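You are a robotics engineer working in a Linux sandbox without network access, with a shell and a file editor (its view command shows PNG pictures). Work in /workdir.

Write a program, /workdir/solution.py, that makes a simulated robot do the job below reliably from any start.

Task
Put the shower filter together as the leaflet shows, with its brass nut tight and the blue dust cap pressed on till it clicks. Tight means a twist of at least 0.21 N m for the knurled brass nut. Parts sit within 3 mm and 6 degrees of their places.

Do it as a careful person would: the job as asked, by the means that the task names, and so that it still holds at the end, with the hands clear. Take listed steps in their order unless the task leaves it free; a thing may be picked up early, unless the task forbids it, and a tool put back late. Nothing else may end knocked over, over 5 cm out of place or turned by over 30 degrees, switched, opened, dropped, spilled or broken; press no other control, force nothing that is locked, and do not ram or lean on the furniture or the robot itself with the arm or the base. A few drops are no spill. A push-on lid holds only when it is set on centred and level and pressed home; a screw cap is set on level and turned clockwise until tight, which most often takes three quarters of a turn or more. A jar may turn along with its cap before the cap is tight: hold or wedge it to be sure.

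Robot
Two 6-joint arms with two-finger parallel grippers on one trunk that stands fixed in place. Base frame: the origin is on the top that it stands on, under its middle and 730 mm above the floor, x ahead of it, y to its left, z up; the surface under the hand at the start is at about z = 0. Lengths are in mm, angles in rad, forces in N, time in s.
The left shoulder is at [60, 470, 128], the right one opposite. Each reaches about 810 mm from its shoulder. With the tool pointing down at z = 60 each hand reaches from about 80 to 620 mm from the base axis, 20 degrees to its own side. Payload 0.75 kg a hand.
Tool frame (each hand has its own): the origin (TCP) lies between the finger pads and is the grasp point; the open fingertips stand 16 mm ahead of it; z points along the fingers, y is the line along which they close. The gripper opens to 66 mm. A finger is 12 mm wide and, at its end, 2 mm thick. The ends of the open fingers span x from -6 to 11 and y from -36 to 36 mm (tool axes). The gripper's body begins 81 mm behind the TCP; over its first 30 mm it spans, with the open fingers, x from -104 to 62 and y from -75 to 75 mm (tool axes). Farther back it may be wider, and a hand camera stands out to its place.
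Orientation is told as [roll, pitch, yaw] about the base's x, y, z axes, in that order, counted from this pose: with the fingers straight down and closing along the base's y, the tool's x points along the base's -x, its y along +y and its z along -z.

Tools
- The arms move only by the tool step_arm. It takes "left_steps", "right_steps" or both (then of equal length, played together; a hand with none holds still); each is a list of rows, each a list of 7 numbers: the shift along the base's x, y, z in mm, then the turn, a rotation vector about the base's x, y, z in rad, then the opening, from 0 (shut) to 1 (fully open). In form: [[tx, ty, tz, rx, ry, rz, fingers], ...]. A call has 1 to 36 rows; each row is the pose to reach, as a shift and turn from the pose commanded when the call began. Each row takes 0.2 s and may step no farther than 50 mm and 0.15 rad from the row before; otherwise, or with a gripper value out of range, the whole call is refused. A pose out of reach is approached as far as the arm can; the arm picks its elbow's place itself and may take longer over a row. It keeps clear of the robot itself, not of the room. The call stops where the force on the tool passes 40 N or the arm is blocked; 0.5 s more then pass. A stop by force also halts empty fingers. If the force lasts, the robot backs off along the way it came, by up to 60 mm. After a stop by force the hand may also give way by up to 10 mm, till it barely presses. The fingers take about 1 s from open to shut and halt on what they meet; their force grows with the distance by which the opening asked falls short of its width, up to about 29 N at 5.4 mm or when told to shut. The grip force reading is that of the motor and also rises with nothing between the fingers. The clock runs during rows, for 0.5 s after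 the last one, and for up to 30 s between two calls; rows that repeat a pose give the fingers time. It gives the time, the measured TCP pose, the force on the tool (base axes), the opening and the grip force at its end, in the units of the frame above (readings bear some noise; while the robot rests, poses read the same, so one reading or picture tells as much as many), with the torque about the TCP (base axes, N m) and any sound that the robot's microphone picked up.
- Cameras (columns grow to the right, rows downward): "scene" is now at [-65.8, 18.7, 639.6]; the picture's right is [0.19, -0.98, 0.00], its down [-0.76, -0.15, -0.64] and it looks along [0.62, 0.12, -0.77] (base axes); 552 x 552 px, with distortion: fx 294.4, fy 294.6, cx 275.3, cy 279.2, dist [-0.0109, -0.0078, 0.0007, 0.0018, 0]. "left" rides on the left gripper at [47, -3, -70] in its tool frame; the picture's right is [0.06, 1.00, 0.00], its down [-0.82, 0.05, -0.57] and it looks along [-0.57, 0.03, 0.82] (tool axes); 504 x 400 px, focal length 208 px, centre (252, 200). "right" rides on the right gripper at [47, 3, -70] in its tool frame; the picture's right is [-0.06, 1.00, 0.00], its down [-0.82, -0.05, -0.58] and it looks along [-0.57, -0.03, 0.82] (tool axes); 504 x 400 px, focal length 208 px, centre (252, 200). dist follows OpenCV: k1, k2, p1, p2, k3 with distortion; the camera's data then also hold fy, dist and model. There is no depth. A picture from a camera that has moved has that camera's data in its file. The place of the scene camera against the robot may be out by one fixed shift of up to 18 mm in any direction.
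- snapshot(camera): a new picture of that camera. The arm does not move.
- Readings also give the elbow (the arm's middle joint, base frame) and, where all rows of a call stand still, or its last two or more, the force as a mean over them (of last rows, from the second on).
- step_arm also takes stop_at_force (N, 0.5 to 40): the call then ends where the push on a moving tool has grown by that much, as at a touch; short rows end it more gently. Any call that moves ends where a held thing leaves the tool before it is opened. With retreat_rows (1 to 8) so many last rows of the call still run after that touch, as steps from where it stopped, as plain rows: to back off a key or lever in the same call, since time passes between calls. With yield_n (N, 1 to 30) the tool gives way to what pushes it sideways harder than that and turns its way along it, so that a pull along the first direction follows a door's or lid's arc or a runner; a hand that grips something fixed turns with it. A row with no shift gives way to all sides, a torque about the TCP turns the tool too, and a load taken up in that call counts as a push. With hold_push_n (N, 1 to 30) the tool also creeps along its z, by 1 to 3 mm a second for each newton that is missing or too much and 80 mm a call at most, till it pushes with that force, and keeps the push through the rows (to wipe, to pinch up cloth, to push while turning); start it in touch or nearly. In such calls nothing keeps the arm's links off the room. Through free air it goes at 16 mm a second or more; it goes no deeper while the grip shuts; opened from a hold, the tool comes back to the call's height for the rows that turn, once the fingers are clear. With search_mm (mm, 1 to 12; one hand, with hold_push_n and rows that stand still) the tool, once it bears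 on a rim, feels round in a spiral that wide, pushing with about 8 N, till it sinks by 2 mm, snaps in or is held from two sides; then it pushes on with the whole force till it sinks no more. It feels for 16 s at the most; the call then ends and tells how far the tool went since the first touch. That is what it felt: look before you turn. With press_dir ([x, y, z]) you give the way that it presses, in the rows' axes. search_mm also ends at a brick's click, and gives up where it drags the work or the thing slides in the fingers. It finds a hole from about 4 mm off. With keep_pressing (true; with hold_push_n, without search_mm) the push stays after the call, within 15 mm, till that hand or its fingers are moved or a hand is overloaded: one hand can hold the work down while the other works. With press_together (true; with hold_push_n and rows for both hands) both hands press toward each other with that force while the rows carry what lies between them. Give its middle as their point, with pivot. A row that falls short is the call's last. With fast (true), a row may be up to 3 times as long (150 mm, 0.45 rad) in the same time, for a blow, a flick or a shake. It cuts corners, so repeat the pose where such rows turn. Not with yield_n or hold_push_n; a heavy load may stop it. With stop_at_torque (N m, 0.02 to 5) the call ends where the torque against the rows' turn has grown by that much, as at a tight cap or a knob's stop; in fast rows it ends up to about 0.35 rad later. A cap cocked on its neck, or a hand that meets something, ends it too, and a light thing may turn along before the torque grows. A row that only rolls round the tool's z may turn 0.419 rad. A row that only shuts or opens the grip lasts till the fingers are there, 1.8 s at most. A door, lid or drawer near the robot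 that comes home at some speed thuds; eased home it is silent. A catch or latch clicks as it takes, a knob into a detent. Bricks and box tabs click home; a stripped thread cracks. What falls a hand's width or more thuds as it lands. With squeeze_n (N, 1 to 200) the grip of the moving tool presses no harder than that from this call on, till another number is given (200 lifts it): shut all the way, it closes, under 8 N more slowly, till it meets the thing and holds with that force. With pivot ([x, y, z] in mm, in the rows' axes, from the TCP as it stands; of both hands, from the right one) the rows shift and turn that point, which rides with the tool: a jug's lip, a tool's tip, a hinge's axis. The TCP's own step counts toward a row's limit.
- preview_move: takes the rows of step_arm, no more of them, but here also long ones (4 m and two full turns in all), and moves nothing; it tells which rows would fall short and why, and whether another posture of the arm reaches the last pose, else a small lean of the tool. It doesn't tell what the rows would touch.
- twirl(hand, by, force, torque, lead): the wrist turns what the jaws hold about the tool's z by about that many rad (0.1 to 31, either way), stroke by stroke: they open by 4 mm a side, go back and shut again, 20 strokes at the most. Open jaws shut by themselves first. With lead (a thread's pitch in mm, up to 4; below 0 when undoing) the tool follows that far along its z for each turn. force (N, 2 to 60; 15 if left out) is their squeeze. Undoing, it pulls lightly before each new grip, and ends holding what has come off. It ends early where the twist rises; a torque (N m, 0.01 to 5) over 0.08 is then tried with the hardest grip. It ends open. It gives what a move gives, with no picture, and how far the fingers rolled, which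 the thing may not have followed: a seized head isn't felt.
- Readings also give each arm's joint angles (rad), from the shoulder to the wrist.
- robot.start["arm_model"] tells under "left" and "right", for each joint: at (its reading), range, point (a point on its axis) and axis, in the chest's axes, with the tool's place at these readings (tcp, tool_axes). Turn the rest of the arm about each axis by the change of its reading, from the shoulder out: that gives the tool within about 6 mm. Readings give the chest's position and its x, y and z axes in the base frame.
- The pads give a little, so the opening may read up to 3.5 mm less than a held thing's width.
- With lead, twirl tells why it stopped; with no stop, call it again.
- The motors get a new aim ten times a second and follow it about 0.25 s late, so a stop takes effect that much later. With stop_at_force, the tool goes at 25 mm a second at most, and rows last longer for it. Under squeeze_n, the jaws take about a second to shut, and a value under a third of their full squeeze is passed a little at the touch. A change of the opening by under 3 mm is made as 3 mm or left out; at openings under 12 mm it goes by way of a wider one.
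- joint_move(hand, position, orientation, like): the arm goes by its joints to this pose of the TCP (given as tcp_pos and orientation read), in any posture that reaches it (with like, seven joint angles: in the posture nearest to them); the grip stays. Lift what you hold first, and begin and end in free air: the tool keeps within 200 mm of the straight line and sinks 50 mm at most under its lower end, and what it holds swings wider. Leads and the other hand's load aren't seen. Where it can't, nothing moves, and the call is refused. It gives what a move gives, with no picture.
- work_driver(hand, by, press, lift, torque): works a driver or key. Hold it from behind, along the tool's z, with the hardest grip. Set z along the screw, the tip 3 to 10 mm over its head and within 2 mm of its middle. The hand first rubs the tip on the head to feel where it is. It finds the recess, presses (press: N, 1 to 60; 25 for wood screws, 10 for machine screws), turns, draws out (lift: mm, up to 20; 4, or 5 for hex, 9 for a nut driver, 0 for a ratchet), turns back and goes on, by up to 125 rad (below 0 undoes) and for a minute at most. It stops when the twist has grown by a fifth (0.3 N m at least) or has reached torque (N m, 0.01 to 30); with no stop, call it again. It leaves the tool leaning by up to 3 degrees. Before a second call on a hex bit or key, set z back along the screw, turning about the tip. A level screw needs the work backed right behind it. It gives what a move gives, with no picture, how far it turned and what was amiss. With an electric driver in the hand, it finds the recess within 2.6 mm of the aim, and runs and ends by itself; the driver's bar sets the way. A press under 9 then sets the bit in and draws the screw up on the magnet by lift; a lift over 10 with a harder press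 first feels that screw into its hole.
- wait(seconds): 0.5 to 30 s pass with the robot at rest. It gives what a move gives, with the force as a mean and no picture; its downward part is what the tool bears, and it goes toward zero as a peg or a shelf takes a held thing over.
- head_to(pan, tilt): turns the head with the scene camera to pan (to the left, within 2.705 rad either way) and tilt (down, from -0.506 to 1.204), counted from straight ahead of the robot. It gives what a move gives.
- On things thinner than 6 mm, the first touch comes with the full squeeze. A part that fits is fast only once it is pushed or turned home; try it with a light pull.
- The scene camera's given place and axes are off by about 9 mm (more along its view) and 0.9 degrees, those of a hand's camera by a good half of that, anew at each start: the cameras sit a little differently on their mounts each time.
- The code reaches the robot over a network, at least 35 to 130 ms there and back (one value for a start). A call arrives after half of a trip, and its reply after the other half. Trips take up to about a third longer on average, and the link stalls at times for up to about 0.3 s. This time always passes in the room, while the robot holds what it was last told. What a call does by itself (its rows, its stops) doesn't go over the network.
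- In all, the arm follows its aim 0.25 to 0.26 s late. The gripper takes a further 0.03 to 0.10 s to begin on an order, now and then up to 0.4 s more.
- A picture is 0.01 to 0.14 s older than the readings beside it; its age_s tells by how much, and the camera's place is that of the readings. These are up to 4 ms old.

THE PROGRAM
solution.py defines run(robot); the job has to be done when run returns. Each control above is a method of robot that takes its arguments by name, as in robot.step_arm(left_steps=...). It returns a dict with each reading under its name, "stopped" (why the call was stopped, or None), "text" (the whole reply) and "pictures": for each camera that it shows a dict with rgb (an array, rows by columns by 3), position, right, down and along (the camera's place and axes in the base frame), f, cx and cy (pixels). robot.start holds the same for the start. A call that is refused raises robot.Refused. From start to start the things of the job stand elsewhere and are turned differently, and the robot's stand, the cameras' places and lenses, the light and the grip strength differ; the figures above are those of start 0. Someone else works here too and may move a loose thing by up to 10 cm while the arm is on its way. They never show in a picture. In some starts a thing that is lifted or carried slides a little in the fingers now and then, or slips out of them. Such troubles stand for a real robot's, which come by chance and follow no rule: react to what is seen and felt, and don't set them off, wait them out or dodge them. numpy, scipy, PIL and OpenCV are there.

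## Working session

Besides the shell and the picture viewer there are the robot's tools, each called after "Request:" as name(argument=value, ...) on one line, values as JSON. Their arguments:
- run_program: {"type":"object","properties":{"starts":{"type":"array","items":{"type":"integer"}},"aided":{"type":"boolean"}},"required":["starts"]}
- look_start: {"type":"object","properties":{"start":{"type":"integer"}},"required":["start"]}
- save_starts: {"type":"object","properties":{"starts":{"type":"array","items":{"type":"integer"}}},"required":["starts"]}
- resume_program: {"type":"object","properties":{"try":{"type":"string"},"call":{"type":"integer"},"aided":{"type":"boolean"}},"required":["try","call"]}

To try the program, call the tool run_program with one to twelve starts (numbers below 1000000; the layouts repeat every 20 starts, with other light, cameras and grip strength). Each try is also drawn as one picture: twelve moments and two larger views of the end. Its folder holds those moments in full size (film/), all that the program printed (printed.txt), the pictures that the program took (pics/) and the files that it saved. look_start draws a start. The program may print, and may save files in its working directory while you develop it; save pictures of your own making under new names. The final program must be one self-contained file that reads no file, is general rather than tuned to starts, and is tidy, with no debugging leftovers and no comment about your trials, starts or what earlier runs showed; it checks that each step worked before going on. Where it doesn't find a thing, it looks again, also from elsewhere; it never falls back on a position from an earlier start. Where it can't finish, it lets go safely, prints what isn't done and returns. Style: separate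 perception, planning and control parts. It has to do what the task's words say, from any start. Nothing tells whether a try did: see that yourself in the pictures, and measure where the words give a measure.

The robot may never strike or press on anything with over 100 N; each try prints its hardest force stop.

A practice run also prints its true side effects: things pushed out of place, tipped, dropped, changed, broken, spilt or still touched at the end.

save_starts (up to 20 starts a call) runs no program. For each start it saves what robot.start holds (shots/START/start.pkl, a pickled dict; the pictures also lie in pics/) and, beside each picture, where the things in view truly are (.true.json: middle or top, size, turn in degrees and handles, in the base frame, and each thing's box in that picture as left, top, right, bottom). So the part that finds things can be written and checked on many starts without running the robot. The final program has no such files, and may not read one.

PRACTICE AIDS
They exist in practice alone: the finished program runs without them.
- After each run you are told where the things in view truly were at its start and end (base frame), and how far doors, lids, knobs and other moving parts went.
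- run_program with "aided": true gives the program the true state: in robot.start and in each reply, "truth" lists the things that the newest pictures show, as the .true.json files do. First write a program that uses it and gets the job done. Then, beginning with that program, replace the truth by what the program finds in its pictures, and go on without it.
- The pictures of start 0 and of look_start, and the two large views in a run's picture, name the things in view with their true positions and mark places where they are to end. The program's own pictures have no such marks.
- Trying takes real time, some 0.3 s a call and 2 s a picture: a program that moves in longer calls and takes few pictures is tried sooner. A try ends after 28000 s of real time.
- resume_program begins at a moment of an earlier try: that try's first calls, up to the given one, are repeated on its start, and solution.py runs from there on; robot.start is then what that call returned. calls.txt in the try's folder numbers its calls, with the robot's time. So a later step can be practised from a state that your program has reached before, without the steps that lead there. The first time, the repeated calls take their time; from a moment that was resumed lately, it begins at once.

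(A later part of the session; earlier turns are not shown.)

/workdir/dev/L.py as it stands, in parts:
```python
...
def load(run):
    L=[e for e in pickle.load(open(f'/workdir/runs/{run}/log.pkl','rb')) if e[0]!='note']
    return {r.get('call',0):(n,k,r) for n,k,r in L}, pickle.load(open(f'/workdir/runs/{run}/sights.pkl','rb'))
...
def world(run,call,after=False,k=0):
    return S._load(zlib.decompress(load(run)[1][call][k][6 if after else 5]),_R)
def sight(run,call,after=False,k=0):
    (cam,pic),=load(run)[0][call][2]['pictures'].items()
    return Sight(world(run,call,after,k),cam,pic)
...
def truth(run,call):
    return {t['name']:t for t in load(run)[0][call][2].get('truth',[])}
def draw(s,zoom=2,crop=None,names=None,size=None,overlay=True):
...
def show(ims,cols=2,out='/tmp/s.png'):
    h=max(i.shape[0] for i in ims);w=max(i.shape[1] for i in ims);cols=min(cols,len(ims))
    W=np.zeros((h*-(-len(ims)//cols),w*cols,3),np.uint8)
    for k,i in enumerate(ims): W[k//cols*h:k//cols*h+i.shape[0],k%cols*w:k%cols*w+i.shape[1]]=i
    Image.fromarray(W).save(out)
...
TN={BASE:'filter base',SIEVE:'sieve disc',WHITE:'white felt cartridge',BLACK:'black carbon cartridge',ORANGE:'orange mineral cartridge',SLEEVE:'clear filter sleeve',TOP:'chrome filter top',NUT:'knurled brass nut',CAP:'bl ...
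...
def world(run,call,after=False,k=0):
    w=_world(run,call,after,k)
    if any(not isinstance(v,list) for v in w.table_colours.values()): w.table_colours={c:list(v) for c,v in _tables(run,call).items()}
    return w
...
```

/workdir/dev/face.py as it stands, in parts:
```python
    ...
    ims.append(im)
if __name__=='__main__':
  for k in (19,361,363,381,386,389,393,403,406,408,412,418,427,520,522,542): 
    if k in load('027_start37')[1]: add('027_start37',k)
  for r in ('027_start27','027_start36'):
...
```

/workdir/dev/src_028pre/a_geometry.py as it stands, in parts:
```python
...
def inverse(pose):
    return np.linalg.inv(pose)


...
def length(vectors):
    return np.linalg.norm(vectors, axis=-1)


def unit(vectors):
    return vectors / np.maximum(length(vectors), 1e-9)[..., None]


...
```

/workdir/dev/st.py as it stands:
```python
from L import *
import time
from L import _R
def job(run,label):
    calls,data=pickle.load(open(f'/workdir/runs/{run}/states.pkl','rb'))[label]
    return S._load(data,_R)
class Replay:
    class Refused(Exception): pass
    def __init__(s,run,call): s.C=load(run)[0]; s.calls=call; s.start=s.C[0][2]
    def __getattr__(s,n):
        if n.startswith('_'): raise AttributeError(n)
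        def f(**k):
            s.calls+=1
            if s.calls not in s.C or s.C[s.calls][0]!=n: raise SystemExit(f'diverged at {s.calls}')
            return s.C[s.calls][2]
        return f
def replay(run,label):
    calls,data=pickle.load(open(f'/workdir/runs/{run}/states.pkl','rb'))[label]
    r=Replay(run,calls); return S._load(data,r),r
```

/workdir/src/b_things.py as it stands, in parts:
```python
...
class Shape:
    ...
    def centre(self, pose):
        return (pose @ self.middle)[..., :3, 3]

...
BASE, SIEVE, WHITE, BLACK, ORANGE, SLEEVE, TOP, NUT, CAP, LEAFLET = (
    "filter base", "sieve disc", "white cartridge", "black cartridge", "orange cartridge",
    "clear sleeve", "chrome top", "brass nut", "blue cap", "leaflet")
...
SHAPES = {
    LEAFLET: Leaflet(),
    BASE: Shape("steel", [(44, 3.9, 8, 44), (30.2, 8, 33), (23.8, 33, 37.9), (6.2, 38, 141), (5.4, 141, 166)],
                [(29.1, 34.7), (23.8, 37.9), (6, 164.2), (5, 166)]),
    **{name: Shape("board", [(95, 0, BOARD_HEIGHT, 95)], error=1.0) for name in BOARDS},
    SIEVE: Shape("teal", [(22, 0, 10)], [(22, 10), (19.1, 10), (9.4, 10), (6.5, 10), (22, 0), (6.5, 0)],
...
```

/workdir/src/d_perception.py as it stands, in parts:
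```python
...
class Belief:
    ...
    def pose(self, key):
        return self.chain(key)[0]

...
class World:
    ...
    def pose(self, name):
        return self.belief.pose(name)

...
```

Request:
run_program(starts=[6,13,8], aided=true)

```text
start 6: the program ran to its end; ended at 1260 s after 477 calls; force stops 0; side effects: none; picture: runs/029_start6/film.png
truly, at the start (base frame, mm): filter base middle [262.0, 56.0, 83.0], turned 61.0 degrees; sieve disc middle [283.0, 348.0, 13.0], turned -97.0 degrees; white felt cartridge middle [136.0, 230.0, 20.0], turned -7.0 degrees; black carbon cartridge middle [258.0, 411.0, 18.0], turned -140.0 degrees; orange mineral cartridge middle [331.0, 202.0, 17.0], turned 89.0 degrees; clear filter sleeve middle [347.0, -310.0, 55.0], turned 9.0 degrees; chrome filter top middle [280.0, -168.0, 18.0], turned 167.0 degrees; knurled brass nut middle [204.0, -196.0, 14.0], turned 63.0 degrees; blue dust cap middle [111.0, -250.0, 8.0], turned -6.0 degrees; shower filter leaflet middle [503.0, 42.0, 133.0], turned -90.0 degrees; housing board middle [264.0, -260.0, 4.0], turned -88.0 degrees; cartridge board middle [233.0, 309.0, 4.0], turned -97.0 degrees
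truly, at the end (base frame, mm): filter base middle [262.0, 56.0, 83.0], turned 61.0 degrees; sieve disc middle [262.0, 290.0, 13.0], turned 103.0 degrees; white felt cartridge middle [136.0, 230.0, 20.0], turned -7.0 degrees; black carbon cartridge middle [258.0, 411.0, 18.0], turned -140.0 degrees; orange mineral cartridge middle [331.0, 202.0, 17.0], turned 89.0 degrees; clear filter sleeve middle [347.0, -310.0, 55.0], turned 9.0 degrees; chrome filter top middle [238.0, 256.0, 23.0], turned 100.0 degrees; knurled brass nut middle [296.0, -92.0, 14.0], turned -125.0 degrees; blue dust cap middle [325.0, -207.0, 18.0], turned -103.0 degrees; housing board middle [264.0, -260.0, 4.0], turned -88.0 degrees; cartridge board middle [233.0, 309.0, 4.0], turned -97.0 degrees; shower filter leaflet middle [503.0, 42.0, 133.0], turned -90.0 degrees
nut/0>1 dis/0>0 cap/0>1 nut/89>179 dis/1>1 top/0>0 nut/178/89>179 dis/0>1 cap/90/90>1 nutDEAD disDEAD top/168/90>1 cap/89>0
86:brass nut lies otherwise than it seemed 90:" 94:" 98:" 102:" 111:brass nut slipped out of the right hand 141:sieve disc lies otherwise than it seemed 144:" 188:brass nut lies otherwise than it seemed 213:" 220:brass nut doesn't show where it was 230:brass nut lies otherwise than it seemed 233:" 282:blue cap lies otherwise than it seemed 282:her hand can take the blue cap where it is 331:brass nut lies otherwise than it seemed 334:" 339:" 344:" 347:" 352:" 357:" 360:" 368:sieve disc lies otherwise than it seemed 372:sieve disc doesn't show where it was 378:" 386:" 394:sieve disc lies otherwise than it seemed 398:sieve disc doesn't show where it was 404:sieve disc lies otherwise than it seemed 407:sieve disc doesn't show where it was 460:blue cap lies otherwise than it seemed cpu 163

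start 13: the program ran to its end; ended at 1175 s after 503 calls; force stops 0; side effects: none; picture: runs/029_start13/film.png
truly, at the start (base frame, mm): filter base middle [215.0, 108.0, 83.0], turned 60.0 degrees; sieve disc middle [325.0, 438.0, 12.0], turned 96.0 degrees; white felt cartridge middle [272.0, 237.0, 18.0], turned 28.0 degrees; black carbon cartridge middle [210.0, 389.0, 20.0], turned 115.0 degrees; orange mineral cartridge middle [184.0, 225.0, 12.0], turned -146.0 degrees; clear filter sleeve middle [257.0, -99.0, 55.0], turned -93.0 degrees; chrome filter top middle [369.0, -147.0, 18.0], turned 178.0 degrees; knurled brass nut middle [408.0, -237.0, 6.0], turned 164.0 degrees; blue dust cap middle [215.0, -269.0, 16.0], turned -176.0 degrees; shower filter leaflet middle [567.0, 117.0, 133.0], turned -91.0 degrees; housing board middle [285.0, -180.0, 4.0], turned -90.0 degrees; cartridge board middle [291.0, 341.0, 4.0], turned -91.0 degrees
truly, at the end (base frame, mm): filter base middle [215.0, 107.0, 83.0], turned 59.0 degrees; sieve disc middle [225.0, 226.0, 22.0], turned 155.0 degrees; white felt cartridge middle [272.0, 237.0, 18.0], turned 28.0 degrees; black carbon cartridge middle [210.0, 389.0, 20.0], turned 115.0 degrees; orange mineral cartridge middle [184.0, 225.0, 12.0], turned -146.0 degrees; clear filter sleeve middle [257.0, -99.0, 55.0], turned -92.0 degrees; chrome filter top middle [131.0, -343.0, 29.0], turned 49.0 degrees; knurled brass nut middle [328.0, -290.0, 14.0], turned -144.0 degrees; blue dust cap middle [233.0, -209.0, 18.0], turned 4.0 degrees; housing board middle [285.0, -180.0, 4.0], turned -90.0 degrees; cartridge board middle [291.0, 341.0, 4.0], turned -91.0 degrees
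nut/1>1 dis/21>1 cap/1>1 nut/1>2 dis/2>0 top/0>0 nut/1>2 dis/1>1 capDEAD nut/171/88>2 disDEAD topDEAD nut/89/87>178
205:her hand can take the blue cap where it is 213:blue cap lies otherwise than it seemed 213:her hand can take the blue cap where it is 218:" 223:" 234:blue cap doesn't show where it was 237:her hand can take the blue cap where it is 245:blue cap lies otherwise than it seemed 305:her hand can take the sieve disc where it is 318:" 331:" 344:" 357:" 370:" 383:" 396:" 401:her hand can take the chrome top where it is 406:" 411:" 416:" 421:" 426:" 431:" 436:" 462:brass nut lies otherwise than it seemed 469:brass nut doesn't show where it was 479:brass nut lies otherwise than it seemed 484:" cpu 162

start 8: the program ran to its end; ended at 1261 s after 499 calls; force stops 0; side effects: none; picture: runs/029_start8/film.png
truly, at the start (base frame, mm): filter base middle [179.0, -6.0, 83.0], turned 13.0 degrees; sieve disc middle [226.0, 270.0, 13.0], turned -177.0 degrees; white felt cartridge middle [188.0, 184.0, 20.0], turned -58.0 degrees; black carbon cartridge middle [195.0, 366.0, 17.0], turned 101.0 degrees; orange mineral cartridge middle [73.0, 185.0, 16.0], turned -63.0 degrees; clear filter sleeve middle [63.0, -112.0, 51.0], turned -61.0 degrees; chrome filter top middle [254.0, -230.0, 18.0], turned -111.0 degrees; knurled brass nut middle [225.0, -350.0, 6.0], turned -159.0 degrees; blue dust cap middle [63.0, -342.0, 8.0], turned 37.0 degrees; shower filter leaflet middle [454.0, 44.0, 133.0], turned -87.0 degrees; housing board middle [188.0, -218.0, 4.0], turned -88.0 degrees; cartridge board middle [183.0, 255.0, 4.0], turned -86.0 degrees
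truly, at the end (base frame, mm): 
nut/1>1 dis/0>0 cap/0>1 nut/175/1>1 dis/2>2 top/0>0 nut/1>2 disDEAD cap/178/96>7 nut/2>2 top/0>0 nutDEAD cap/91/178/83>?
65:blue cap doesn't show where it was 96:brass nut lies otherwise than it seemed 220:sieve disc lies otherwise than it seemed 265:" 270:" 275:sieve disc doesn't show where it was 283:sieve disc lies otherwise than it seemed 287:" 291:" 296:" 327:blue cap lies otherwise than it seemed 402:brass nut lies otherwise than it seemed 406:" 409:" 413:" 417:" 421:" 424:" 428:" 436:blue cap lies otherwise than it seemed 439:" 482:" cpu 165
```

```bash
cd /workdir/dev; cat > seq.py_ <<'E'
from st import *
def seq(run,name,k0,k1,pics=None):
    C,Sg=load(run)
    for k in sorted(Sg):
        if not k0<=k<=k1: continue
        e=Sg[k][-1]; i=len(Sg[k])-1; w=world(run,k,1,i); T=truth(run,k).get(TN[name])
        eye=(inverse(w.pose(name))@w.pose(e[0]))[:3,3]-SHAPES[name].middle[:3,3]
        if length(eye)>300: continue
        ok=name in e[4] if isinstance(e[4],set) else e[4]
        print(k,e[0][0],'A' if e[2] and e[2][0]==name else ' ','ok' if ok else 'NO',w.centre(name).round(),w.pose(name)[:3,2].round(2),'d%d a%d'%(length(eye),np.degrees(np.arccos(unit(eye)[2]))),T and (T['centre'][2],T['tilt']))
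        if pics is not None:
            s=sight(run,k,1,i); h=int(208*SHAPES[name].radius*1.7/length(eye))
            im=cv2.resize(draw(s,zoom=4,crop=(w.centre(name),h),names=[name]),(170,170),interpolation=cv2.INTER_AREA); cv2.putText(im,str(k),(2,12),0,0.45,(255,255,0),1); pics.append(im)
E
mv seq.py_ sq.py; cat > /tmp/a.py <<'E'
from sq import *
P=[]
seq('029_start6',NUT,78,122,P); seq('029_start6',NUT,326,360,P); seq('029_start8',NUT,398,428,P)
show(P,7)
E
./py /tmp/a.py
```

```text
83 r A ok [ 206. -309.   18.] [ 0.55 -0.84  0.  ] d219 a87 (22.0, 90)
86 r A ok [ 204. -306.   17.] [ 0.55 -0.81 -0.2 ] d142 a87 (22.0, 90)
90 r A ok [ 206. -308.   22.] [-0.51  0.86  0.  ] d107 a149 (22.0, 90)
94 r A ok [ 208. -313.   18.] [-0.57  0.8  -0.2 ] d146 a87 (22.0, 90)
98 r A ok [ 207. -309.   22.] [ 0.58 -0.81  0.05] d108 a146 (22.0, 90)
102 r A ok [ 206. -305.   17.] [ 0.54 -0.82 -0.17] d147 a87 (22.0, 90)
106 r A ok [ 206. -309.   22.] [ 0.54 -0.84  0.  ] d109 a31 (22.0, 90)
108 r   ok [ 206. -309.   22.] [ 0.54 -0.84 -0.  ] d104 a30 (22.0, 90)
117 r A ok [ 206. -309.   18.] [-0.55  0.83  0.01] d220 a91 (22.0, 90)
120 r A ok [ 206. -311.   19.] [-0.51  0.86  0.01] d138 a75 (22.0, 90)
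122 r   ok [ 206. -311.   19.] [-0.51  0.86  0.01] d115 a73 (22.0, 90)
328 r A ok [298. -90.  18.] [ 0.82 -0.57  0.02] d218 a88 (14.0, 90)
331 r A ok [299. -89.  16.] [-0.84  0.54  0.04] d116 a141 (14.0, 90)
334 r A ok [299. -89.  19.] [-0.81  0.56 -0.18] d139 a88 (14.0, 90)
339 l A ok [297. -88.  15.] [ 0.81 -0.58  0.03] d108 a138 (14.0, 90)
344 r A ok [299. -89.  16.] [-0.84  0.54  0.03] d114 a142 (14.0, 90)
347 r A ok [300. -89.  16.] [-0.81  0.56 -0.17] d142 a87 (14.0, 90)
352 l A ok [297. -88.  15.] [ 0.82 -0.58  0.05] d107 a139 (14.0, 90)
357 r A ok [299. -89.  16.] [-0.85  0.52  0.02] d117 a141 (14.0, 90)
360 r A ok [299. -90.  17.] [-0.8   0.58 -0.14] d139 a84 (14.0, 90)
399 l A ok [262. 260.  18.] [0.67 0.74 0.03] d209 a88 None
402 l A ok [261. 257.  19.] [ 0.64  0.76 -0.13] d137 a87 None
406 l A ok [262. 259.  23.] [-0.61 -0.79  0.04] d106 a144 None
409 l A ok [264. 261.  18.] [0.65 0.74 0.14] d144 a92 None
413 l A ok [261. 258.  17.] [ 0.63  0.77 -0.07] d136 a86 None
417 l A ok [261. 259.  22.] [-0.66 -0.75  0.01] d103 a151 None
421 l A ok [266. 264.  19.] [0.62 0.78 0.1 ] d124 a135 None
424 l A ok [261. 257.  19.] [ 0.63  0.76 -0.14] d140 a87 None
428 l A ok [261. 259.  22.] [-0.63 -0.78  0.02] d106 a146 None
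```

View /tmp/s.png

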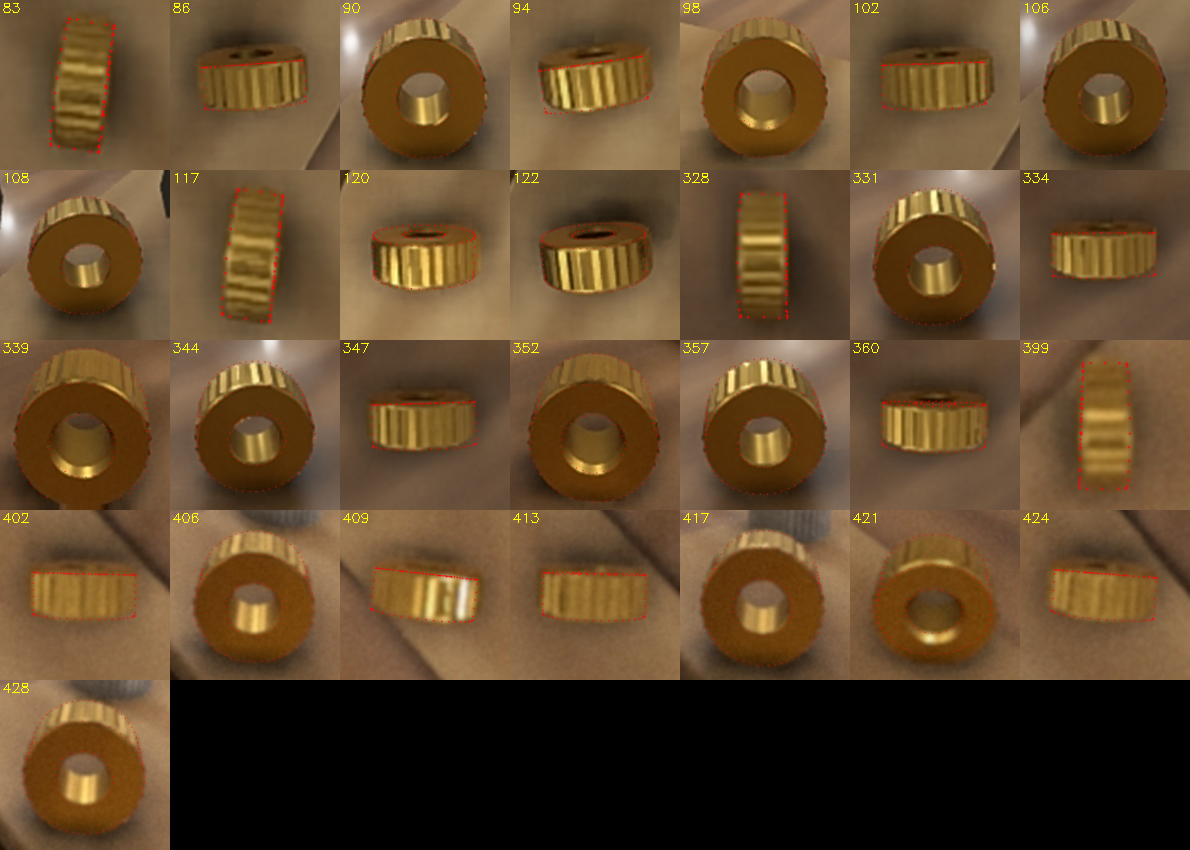

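```bash
cd /workdir/dev; ./py faces.py '029_*' /tmp/f3.pkl; cat > /tmp/a.py <<'E'
from L import *
F=[f for p in '123' for f in pickle.load(open(f'/tmp/f{p}.pkl','rb')) if f['n']==NUT and f['a']<60 and f['shows'][:,35].mean()>.7]
LAB={('029_start6',k):False for k in (90,106,108,331,344,357)}|{('029_start8',k):False for k in (406,417,428)}|{('029_start6',k):True for k in (98,339,352)}|{('029_start8',421):True}
def under(f):
    if (f['run'],f['k']) in LAB: return LAB[f['run'],f['k']]
    if f['run']=='027_start37' and f['k']>400: return True
    if f['up']<0.6 or f['tilt'] is None or 50<f['tilt']<130: return None
    return f['tilt']>130
R=np.arange(0,30.1,0.2)
if __name__=='__main__':
  ax=[np.full((300,400,3),255,np.uint8) for _ in range(6)]
  def plot(i,y,x0,x1,y0,y1,c,title):
    p=np.c_[(R-x0)/(x1-x0)*400,(y1-y)/(y1-y0)*300].astype(np.int32); cv2.polylines(ax[i],[p],False,c,1,cv2.LINE_AA)
    cv2.putText(ax[i],title,(250,12),0,.45,(0,0,0),1)
    for x in range(int(x0)+1,int(x1)): cv2.putText(ax[i],str(x),(int((x-x0)/(x1-x0)*400)-4,297),0,.35,(0,0,0),1)
  for want in (False,True):
   for f in F:
    if under(f)!=want: continue
    t=f['tones']; far=f['d']>160
    c=(255,0,0) if want else (0,160,0) if (f['run'],f['k']) in LAB else (120,150,255)
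    d=length(t-t[:,46:50].mean(1,keepdims=True))
    plot(3*far,np.median(d,0),4,11,0,1.2,c,'median diff')
    plot(3*far+1,np.median(d/(d[:,27:45].max(1,keepdims=True)+.03),0),4,11,0,1.1,c,'normalised')
    g=length(np.gradient(t,0.2,axis=1)); plot(3*far+2,np.mean(g/(g[:,25:45].max(1,keepdims=True)+.1),0),4,11,0,1.1,c,'gradient')
  show(ax,3)
E
cp /tmp/a.py nutface.py; ./py nutface.py
```

```text
(no output)
```

View /tmp/s.png

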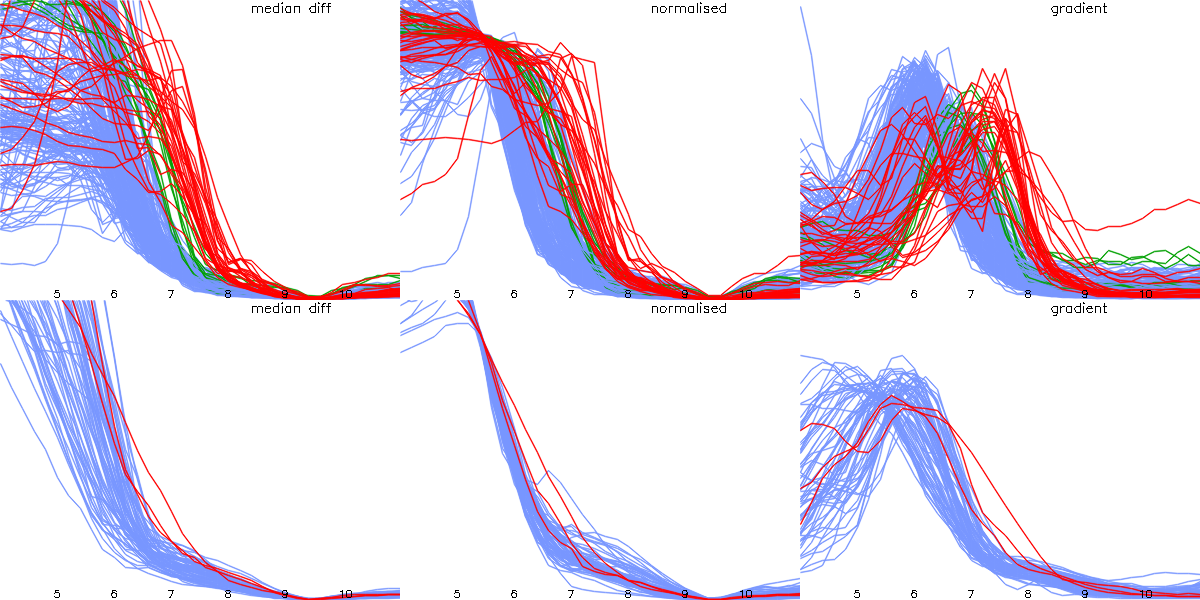

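```bash
cd /workdir/dev; cat > /tmp/a.py <<'E'
from sq import *
P=[]
seq('029_start6',SIEVE,362,410,P); print(); seq('029_start8',SIEVE,258,297,P); print();seq('029_start13',CAP,200,246,P); print();seq('029_start13',SIEVE,300,320,P); print();seq('029_start13',TOP,398,408,P)
show(P,8)
E
./py /tmp/a.py
```

```text
365 l A ok [241. 269.  25.] [ 0.61  0.8  -0.01] d204 a88 (30.0, 90)
368 l A ok [237. 264.  26.] [ 0.58  0.77 -0.26] d134 a87 (30.0, 90)
370 l A ok [238. 264.  26.] [ 0.56  0.78 -0.26] d134 a87 (30.0, 90)
372 l   NO [238. 264.  26.] [ 0.56  0.78 -0.26] d108 a87 (30.0, 90)
375 l A ok [242. 269.  24.] [ 0.61  0.79 -0.  ] d225 a95 (30.0, 90)
378 l A NO [242. 270.  24.] [ 0.61  0.79 -0.  ] d110 a38 (30.0, 90)
383 l A ok [241. 269.  26.] [ 0.61  0.79 -0.02] d205 a88 (30.0, 90)
386 l A NO [241. 269.  26.] [ 0.61  0.79 -0.02] d110 a38 (30.0, 90)
391 l A ok [242. 269.  25.] [ 0.61  0.79 -0.02] d206 a88 (30.0, 90)
394 l A ok [237. 263.  25.] [ 0.58  0.77 -0.27] d134 a88 (30.0, 90)
396 l A ok [240. 262.  26.] [ 0.59  0.77 -0.26] d134 a87 (30.0, 90)
398 l   NO [240. 262.  25.] [ 0.59  0.77 -0.26] d107 a86 (30.0, 90)
401 l A ok [243. 271.  25.] [-0.59 -0.81 -0.07] d224 a88 (30.0, 90)
404 l A ok [242. 270.  28.] [0.61 0.79 0.  ] d129 a107 (30.0, 90)
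407 l A NO [242. 270.  28.] [0.61 0.79 0.  ] d113 a37 (30.0, 90)

261 r A ok [ 212. -179.   28.] [ 0.5  -0.86 -0.  ] d135 a102 (30.0, 90)
265 r A ok [ 210. -174.   24.] [-0.53  0.83  0.19] d135 a92 (30.0, 90)
270 l A ok [ 213. -180.   28.] [ 0.5  -0.87 -0.01] d121 a141 (30.0, 90)
275 r A NO [ 213. -180.   28.] [ 0.5  -0.87 -0.01] d105 a35 (30.0, 90)
280 r A ok [ 212. -177.   25.] [-0.49  0.87  0.1 ] d199 a91 (30.0, 90)
283 r A ok [ 213. -179.   27.] [ 0.5  -0.86 -0.  ] d131 a98 (30.0, 90)
287 r A ok [ 210. -174.   24.] [ 0.49 -0.85 -0.2 ] d132 a87 (30.0, 90)
291 r A ok [160. -74.   9.] [-0.11  0.28  0.95] d210 a88 (30.0, 90)
296 l A ok [ 215. -183.   27.] [ 0.49 -0.87  0.  ] d202 a149 (30.0, 90)

205 r A ok [ 232. -211.   14.] [-0.04  1.    0.05] d209 a92 (18.0, 89)
210 r A ok [ 231. -209.   15.] [ 0. -0.  1.] d209 a7 (18.0, 89)
213 r A ok [ 232. -209.   14.] [-0.06  1.    0.05] d120 a118 (18.0, 89)
218 r A ok [ 232. -211.   14.] [-0.05  1.    0.07] d209 a91 (18.0, 89)
223 r A ok [ 231. -211.   14.] [-0.1   0.99  0.07] d211 a91 (18.0, 89)
228 r A ok [ 231. -209.   15.] [ 0. -0.  1.] d210 a7 (18.0, 89)
231 r A ok [ 231. -210.   15.] [ 0. -0.  1.] d120 a32 (18.0, 89)
234 r   NO [ 231. -210.   15.] [ 0. -0.  1.] d97 a39 (18.0, 89)
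237 r A ok [ 233. -210.   14.] [ 0.02 -1.   -0.02] d216 a92 (18.0, 89)
242 r A ok [ 231. -209.   15.] [0. 0. 1.] d210 a7 (18.0, 89)
245 r A ok [ 231. -210.   14.] [-0.07  1.    0.04] d117 a116 (18.0, 89)

301 l A NO [363. 155.  99.] [0.54 0.84 0.  ] d184 a92 (22.0, 90)
305 l A ok [226. 226.  24.] [-0.42 -0.91 -0.01] d219 a94 (22.0, 90)
314 l A NO [226. 226.  24.] [-0.42 -0.91 -0.01] d239 a90 (22.0, 90)
318 l A ok [225. 225.  24.] [ 0.41  0.91 -0.04] d216 a88 (22.0, 90)

401 r A ok [ 130. -345.   32.] [ 0.75 -0.67 -0.01] d197 a87 (29.0, 90)
406 r A ok [ 128. -349.   32.] [ 0.75 -0.66 -0.01] d199 a87 (29.0, 90)
```

View /tmp/s.png

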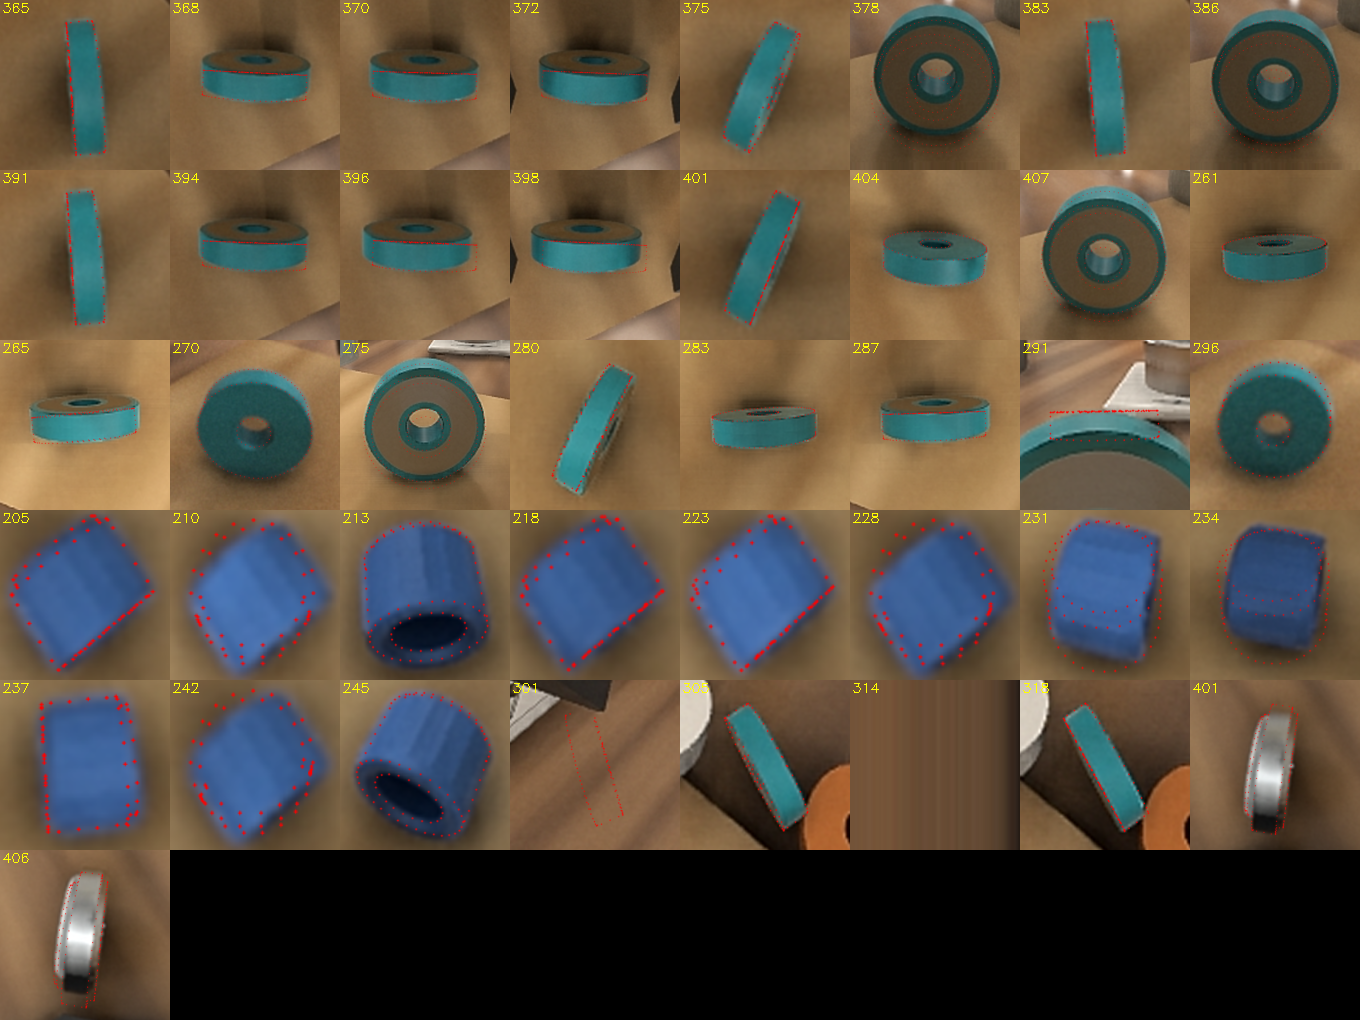

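```bash
cd /workdir; ls; wc -l src/*; cat build.sh; cat src/a_*.py src/b_*.py
```

```text
build.sh
dev
pics
runs
shots
solution.py
src
start0
    99 src/a_geometry.py
   205 src/b_things.py
   120 src/c_robot.py
   686 src/d_perception.py
   397 src/e_planning.py
   194 src/f_control.py
   430 src/g_job.py
    12 src/h_main.py
  2143 total
#!/bin/sh
cd /workdir; cat src/[a-h]_*.py dev/rec.py ${1:-dev/devrun.py} > solution.py; python3 -c "import solution"
"""Puts the shower filter together: stacks its parts on the post, tightens the nut, presses the cap on.

Lengths are in mm and angles in rad. A pose is a 4 x 4 matrix; a motion is a shift and a
rotation vector, six numbers. The file has these parts: geometry, models of the things and
of the robot, perception, planning, control, and the job itself.
"""
import itertools
from dataclasses import dataclass
from functools import partial

import cv2
import numpy as np
from scipy.sparse.csgraph import dijkstra
from scipy.spatial.transform import Rotation

RANDOM = np.random.default_rng(0)
X, Y, Z = np.eye(3)


class Trouble(Exception):
    """A step did not work out."""


class Blocked(Trouble):
    """An arm has no way to its goal."""


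class Stopped(Trouble):
    """A move was cut short."""


MISHAPS = Trouble, np.linalg.LinAlgError


# ----------------------------------------------------------------------------------------
# Geometry
# ----------------------------------------------------------------------------------------

def pose_of(position=(0, 0, 0), turn=(0, 0, 0)):
    """Pose(s) from position(s) and rotation vector(s)."""
    position, turn = np.broadcast_arrays(np.asarray(position, float), np.asarray(turn, float))
    pose = np.zeros(turn.shape[:-1] + (4, 4))
    rotation = Rotation.from_rotvec(turn.reshape(-1, 3).copy()).as_matrix()
    pose[..., :3, :3] = rotation.reshape(turn.shape + (3,))
    pose[..., :3, 3] = position
    pose[..., 3, 3] = 1
    return pose


def turned(axis, angle):
    return pose_of(turn=np.multiply.outer(angle, axis))


def moved(motion):
    return pose_of(motion[..., :3], motion[..., 3:])


def shifted(pose, shift):
    """The pose shifted along the axes of the frame that it is given in."""
    return pose_of(shift) @ pose


def inverse(pose):
    return np.linalg.inv(pose)


def turn_of(rotation):
    return Rotation.from_matrix(rotation[:3, :3]).as_rotvec()


def motion_between(start, end):
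    """The motion, in the axes of start, that takes it to end."""
    step = inverse(start) @ end
    return np.r_[step[:3, 3], turn_of(step)]


def place(pose, points):
    """Points given in the pose's frame, in the frame that the pose is given in."""
    return points @ np.swapaxes(pose[..., :3, :3], -1, -2) + pose[..., None, :3, 3]


def adjoint(pose):
    """Matrix that restates a small motion of the pose's frame in the outer frame."""
    rotation = pose[:3, :3]
    lever = np.cross(pose[:3, 3], rotation.T).T
    return np.block([[rotation, lever], [np.zeros((3, 3)), rotation]])


def length(vectors):
    return np.linalg.norm(vectors, axis=-1)


def unit(vectors):
    return vectors / np.maximum(length(vectors), 1e-9)[..., None]


def heading(angle):
    """Level unit vector(s) at that angle from x."""
    return np.stack([np.cos(angle), np.sin(angle), np.zeros_like(angle, float)], -1)


# ----------------------------------------------------------------------------------------
# Models of the things
# ----------------------------------------------------------------------------------------

@dataclass(frozen=True)
class Solid:
    """A cylinder about z between two heights; with half_width, a box of that footprint."""
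    radius: float
    low: float
    high: float
    half_width: float = 0.0

    def distance(self, points):
        """Distance of points from the surface, negative inside."""
        if self.half_width:
            beyond = [abs(points[..., 0]) - self.radius, abs(points[..., 1]) - self.half_width]
        else:
            beyond = [length(points[..., :2]) - self.radius]
        beyond.append(np.maximum(self.low - points[..., 2], points[..., 2] - self.high))
        beyond = np.stack(beyond, -1)
        return length(np.maximum(beyond, 0)) + np.minimum(beyond.max(-1), 0)

    def hides(self, points, eye, margin):
        """Which points lie behind or inside the solid, grown by margin, for that eye."""
        rays = eye - points
        slabs = [(2, self.low - margin, self.high + margin)]
        enter, leave = np.zeros(len(points)), np.ones(len(points))
        radius = self.radius + margin
        with np.errstate(all="ignore"):
            if self.half_width:
                width = self.half_width + margin
                slabs += [(0, -radius, radius), (1, -width, width)]
            else:
                square = (rays[:, :2] ** 2).sum(1)
                middle = -(points[:, :2] * rays[:, :2]).sum(1) / square
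                half = np.sqrt(middle ** 2 - ((points[:, :2] ** 2).sum(1) - radius ** 2) / square)
                enter, leave = np.maximum(enter, middle - half), np.minimum(leave, middle + half)
            for axis, low, high in slabs:
                ends = (np.array([[low], [high]]) - points[:, axis]) / rays[:, axis]
                enter, leave = np.maximum(enter, ends.min(0)), np.minimum(leave, ends.max(0))
        return enter < leave

    def ring(self, count, scale, margin, heights):
        """Points round the solid: its outline times scale, plus margin."""
        way = heading(np.arange(count) * 2.39996)
        size = np.array([self.radius, self.half_width or self.radius, 0])
        if self.half_width:
            way /= abs(way).max(1, keepdims=True)
        return way * (size * np.reshape(scale, (-1, 1)) + margin) + np.outer(heights, Z)

    def silhouette(self, eye):
        """The straight edges that part the solid from its background, as pairs of ends."""
        if not self.half_width:
            if length(eye[:2]) < 1.1 * self.radius:
                return []
            angles = np.arctan2(eye[1], eye[0]) + np.arccos(self.radius / length(eye[:2])) * np.array([-1, 1])
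            return [(foot + self.low * Z, foot + self.high * Z) for foot in self.radius * heading(angles)]
        edges, size = [], np.array([self.radius, self.half_width, 0])
        for out in (X, -X, Y, -Y):
            middle = out * size + (self.low if out @ (eye - out * size) > 0 else self.high) * Z
            half = 0.9 * np.cross(Z, out) * size
            edges.append((middle - half, middle + half))
        return edges


@dataclass(frozen=True)
class Mark:
    """What tells a part's ends apart: at one end alone, the tones at two radii differ by more than contrast."""
    on_top: bool
    radii: tuple
    contrast: float


class Shape:
    """Solids, circular edges (radius, height) and the colour by which a thing is known."""

    def __init__(self, colour, solids, rims=(), two_ended=False, mark=None, error=0.1):
        self.colour, self.solids, self.two_ended, self.mark = colour, [Solid(*s) for s in solids], two_ended, mark
        self.error = error * np.array([1, 1, 1, 0.005, 0.005, 0.005])
        self.height = max(solid.high for solid in self.solids)
        self.rims = [*rims, *((r, self.height - z) for r, z in rims if two_ended)]
        body = self.solids[0]
        self.radius, self.round = body.radius, not body.half_width
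        self.middle, self.upended = pose_of((body.low + body.high) / 2 * Z), pose_of(self.height * Z, np.pi * X)
        share = (np.arange(48) + 0.5) / 48
        middle, depth, levels = self.middle[2, 3], body.high - body.low, share * 17 % 1 - 0.5
        margin = 2 + 0.3 * min(body.radius, 40) + 0.3 * min(depth, 25)
        self.inner = body.ring(48, 0.45 + 0.47 * np.sqrt(share), 0, middle + 0.8 * depth * levels)
        self.outer = body.ring(48, 1, margin, middle + (depth + margin * self.round) * levels)

    def centre(self, pose):
        return (pose @ self.middle)[..., :3, 3]

    def fills(self, gap):
        """Whether shut fingers that read this gap have the shape between them."""
        return -4.5 < gap - 2 * self.radius < 2.5

    def ends(self, pose):
        """The pose and, if both ends are alike, the same turned end for end."""
        return [pose] + [pose @ self.upended] * self.two_ended

    def pivot(self, pose):
        """A frame at the centre with the outer frame's axes, as the shape at that pose sees it."""
        return inverse(pose) @ pose_of(self.centre(pose))

    def edges(self, eye, pixel):
        """Points along the edges, about three pixels apart, and the edges' directions there."""
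        lines = [edge for solid in self.solids for edge in solid.silhouette(eye)]
        samples = [sample_line(start, end, 3 * pixel) for start, end in lines]
        for radius, height in self.rims:
            count = int(np.clip(2 * radius / pixel, 10, 90))
            out = heading(np.arange(count) * 2 * np.pi / count)
            samples.append((radius * out + height * Z, np.cross(Z, out)))
        points, directions = map(np.concatenate, zip(*samples))
        seen = ~self.hides(points, eye, -0.3)
        return points[seen], directions[seen]

    def surround(self, eye):
        """The outer points that the eye sees beside the shape, neither before nor behind it."""
        return self.outer[~self.hides(2 * self.outer - eye, eye, 1.5)]

    def hides(self, points, eye, margin):
        return np.any([solid.hides(points, eye, margin) for solid in self.solids], axis=0)

    def distance(self, points):
        return np.min([solid.distance(points) for solid in self.solids], axis=0)


class Leaflet(Shape):
    """The leaning sheet. Only its lower half stands out, against the table."""

    def __init__(self):
        super().__init__("white", [(148.5, -2, 0, 210)], error=4.0)
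        self.inner, self.outer = (cloud[cloud[:, 0] < 0] for cloud in (self.inner, self.outer))

    def edges(self, eye, pixel):
        points, directions = super().edges(eye, pixel)
        return points[points[:, 0] < 0], directions[points[:, 0] < 0]


def sample_line(start, end, spacing):
    count = int(np.clip(length(end - start) / spacing, 1, 40))
    share = (np.arange(count)[:, None] + 0.5) / count
    return start + share * (end - start), np.tile(unit(end - start), (count, 1))


def cartridge(colour):
    return Shape(colour, [(21.6, 0, 23.9)], [(21.6, 0), (6.5, 0)], two_ended=True)


BASE, SIEVE, WHITE, BLACK, ORANGE, SLEEVE, TOP, NUT, CAP, LEAFLET = (
    "filter base", "sieve disc", "white cartridge", "black cartridge", "orange cartridge",
    "clear sleeve", "chrome top", "brass nut", "blue cap", "leaflet")
BOARDS = ("board", "other board")
BOARD_HEIGHT, PLATE_HEIGHT, POST_HEIGHT, LEAFLET_LEAN = 8.0, 8.0, 166.0, 0.47

SHAPES = {
    LEAFLET: Leaflet(),
    BASE: Shape("steel", [(44, 3.9, 8, 44), (30.2, 8, 33), (23.8, 33, 37.9), (6.2, 38, 141), (5.4, 141, 166)],
                [(29.1, 34.7), (23.8, 37.9), (6, 164.2), (5, 166)]),
    **{name: Shape("board", [(95, 0, BOARD_HEIGHT, 95)], error=1.0) for name in BOARDS},
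    SIEVE: Shape("teal", [(22, 0, 10)], [(22, 10), (19.1, 10), (9.4, 10), (6.5, 10), (22, 0), (6.5, 0)],
                 mark=Mark(True, (8, 14), 0.3)),
    BLACK: cartridge("black"),
    ORANGE: cartridge("orange"),
    CAP: Shape("blue", [(9.8, 0, 13.2), (8.4, 13.2, 14.9)], [(9.7, 0), (9.9, 13.2), (8.4, 14.9), (6.2, 0)],
               mark=Mark(False, (2.4, 7.6), 0.55)),
    WHITE: cartridge("white"),
    TOP: Shape("chrome", [(29.1, 5, 15.7), (22, 0, 1.6), (23.5, 1.6, 5), (26.2, 15.7, 19)],
               [(29.1, 4.9), (29.1, 15.8), (26.1, 19), (6.5, 19), (23.5, 1.6), (22, 0), (7.7, 0)]),
    SLEEVE: Shape("clear", [(27.9, 0, 94)], [(27.9, 0), (24.1, 0)], two_ended=True),
    NUT: Shape("brass", [(14.9, 0, 11.9)], [(14.9, 11.9), (6.1, 11.9), (14.9, 0), (7.3, 0)],
               mark=Mark(False, (7, 8.4), 0.33)),
}

# The parts in the leaflet's order, each with the height at which its underside comes to rest on the post.
SEATS = {SIEVE: 38.5, WHITE: 48.5, BLACK: 72.5, ORANGE: 96.5, SLEEVE: 34.6, TOP: 123.6, NUT: 152.3, CAP: 158.5}
NUT_TIGHT_HEIGHT = 142.4

# The sleeve passes the post freely; it has to find its way over the cartridges and the base's collar.
MOUTHS = {SLEEVE: (120.5, 38.5)}

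# Colours, as means and spreads of (lightness, red over green, green over blue), all
# logarithmic and counted from the colour of the table.
USUAL_TABLE = np.log([140, 102, 74])
COLOURS = {
    "table": [((0, 0, 0), (0.17, 0.04, 0.06)), ((-0.45, 0, 0), (0.3, 0.06, 0.08))],
    "board": [((0.15, -0.055, 0.085), (0.16, 0.025, 0.04))],
    "grey": [((0.1, -0.24, -0.25), (0.6, 0.05, 0.06))],
    "white": [((0.58, -0.23, -0.24), (0.18, 0.05, 0.07))],
    "steel": [((0.35, -0.25, -0.26), (0.3, 0.05, 0.06))],
    "chrome": [((0.2, -0.24, -0.26), (0.5, 0.06, 0.07)), ((0.1, -0.15, -0.19), (0.4, 0.05, 0.06))],
    "clear": [((0.04, -0.24, -0.19), (0.14, 0.08, 0.09)), ((0.2, -0.36, -0.31), (0.17, 0.05, 0.05))],
    "teal": [((-0.05, -1.0, -0.38), (0.3, 0.4, 0.12)), ((0.1, -0.45, -0.3), (0.2, 0.12, 0.07))],
    "black": [((-0.9, -0.25, -0.3), (0.35, 0.09, 0.11)), ((-1.7, -0.25, -0.3), (0.4, 0.15, 0.15))],
    "orange": [((0.05, 0.27, 0.37), (0.28, 0.08, 0.13))],
    "brass": [((-0.1, 0, 0.6), (0.45, 0.09, 0.28))],
    "blue": [((-0.1, -0.66, -0.75), (0.4, 0.22, 0.17))],
}

# What a colour has to be told from, where that isn't just the two woods.
WOODS = "table", "board"
RIVALS = {"board": ["table"], "teal": [*WOODS, "grey"]}
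```

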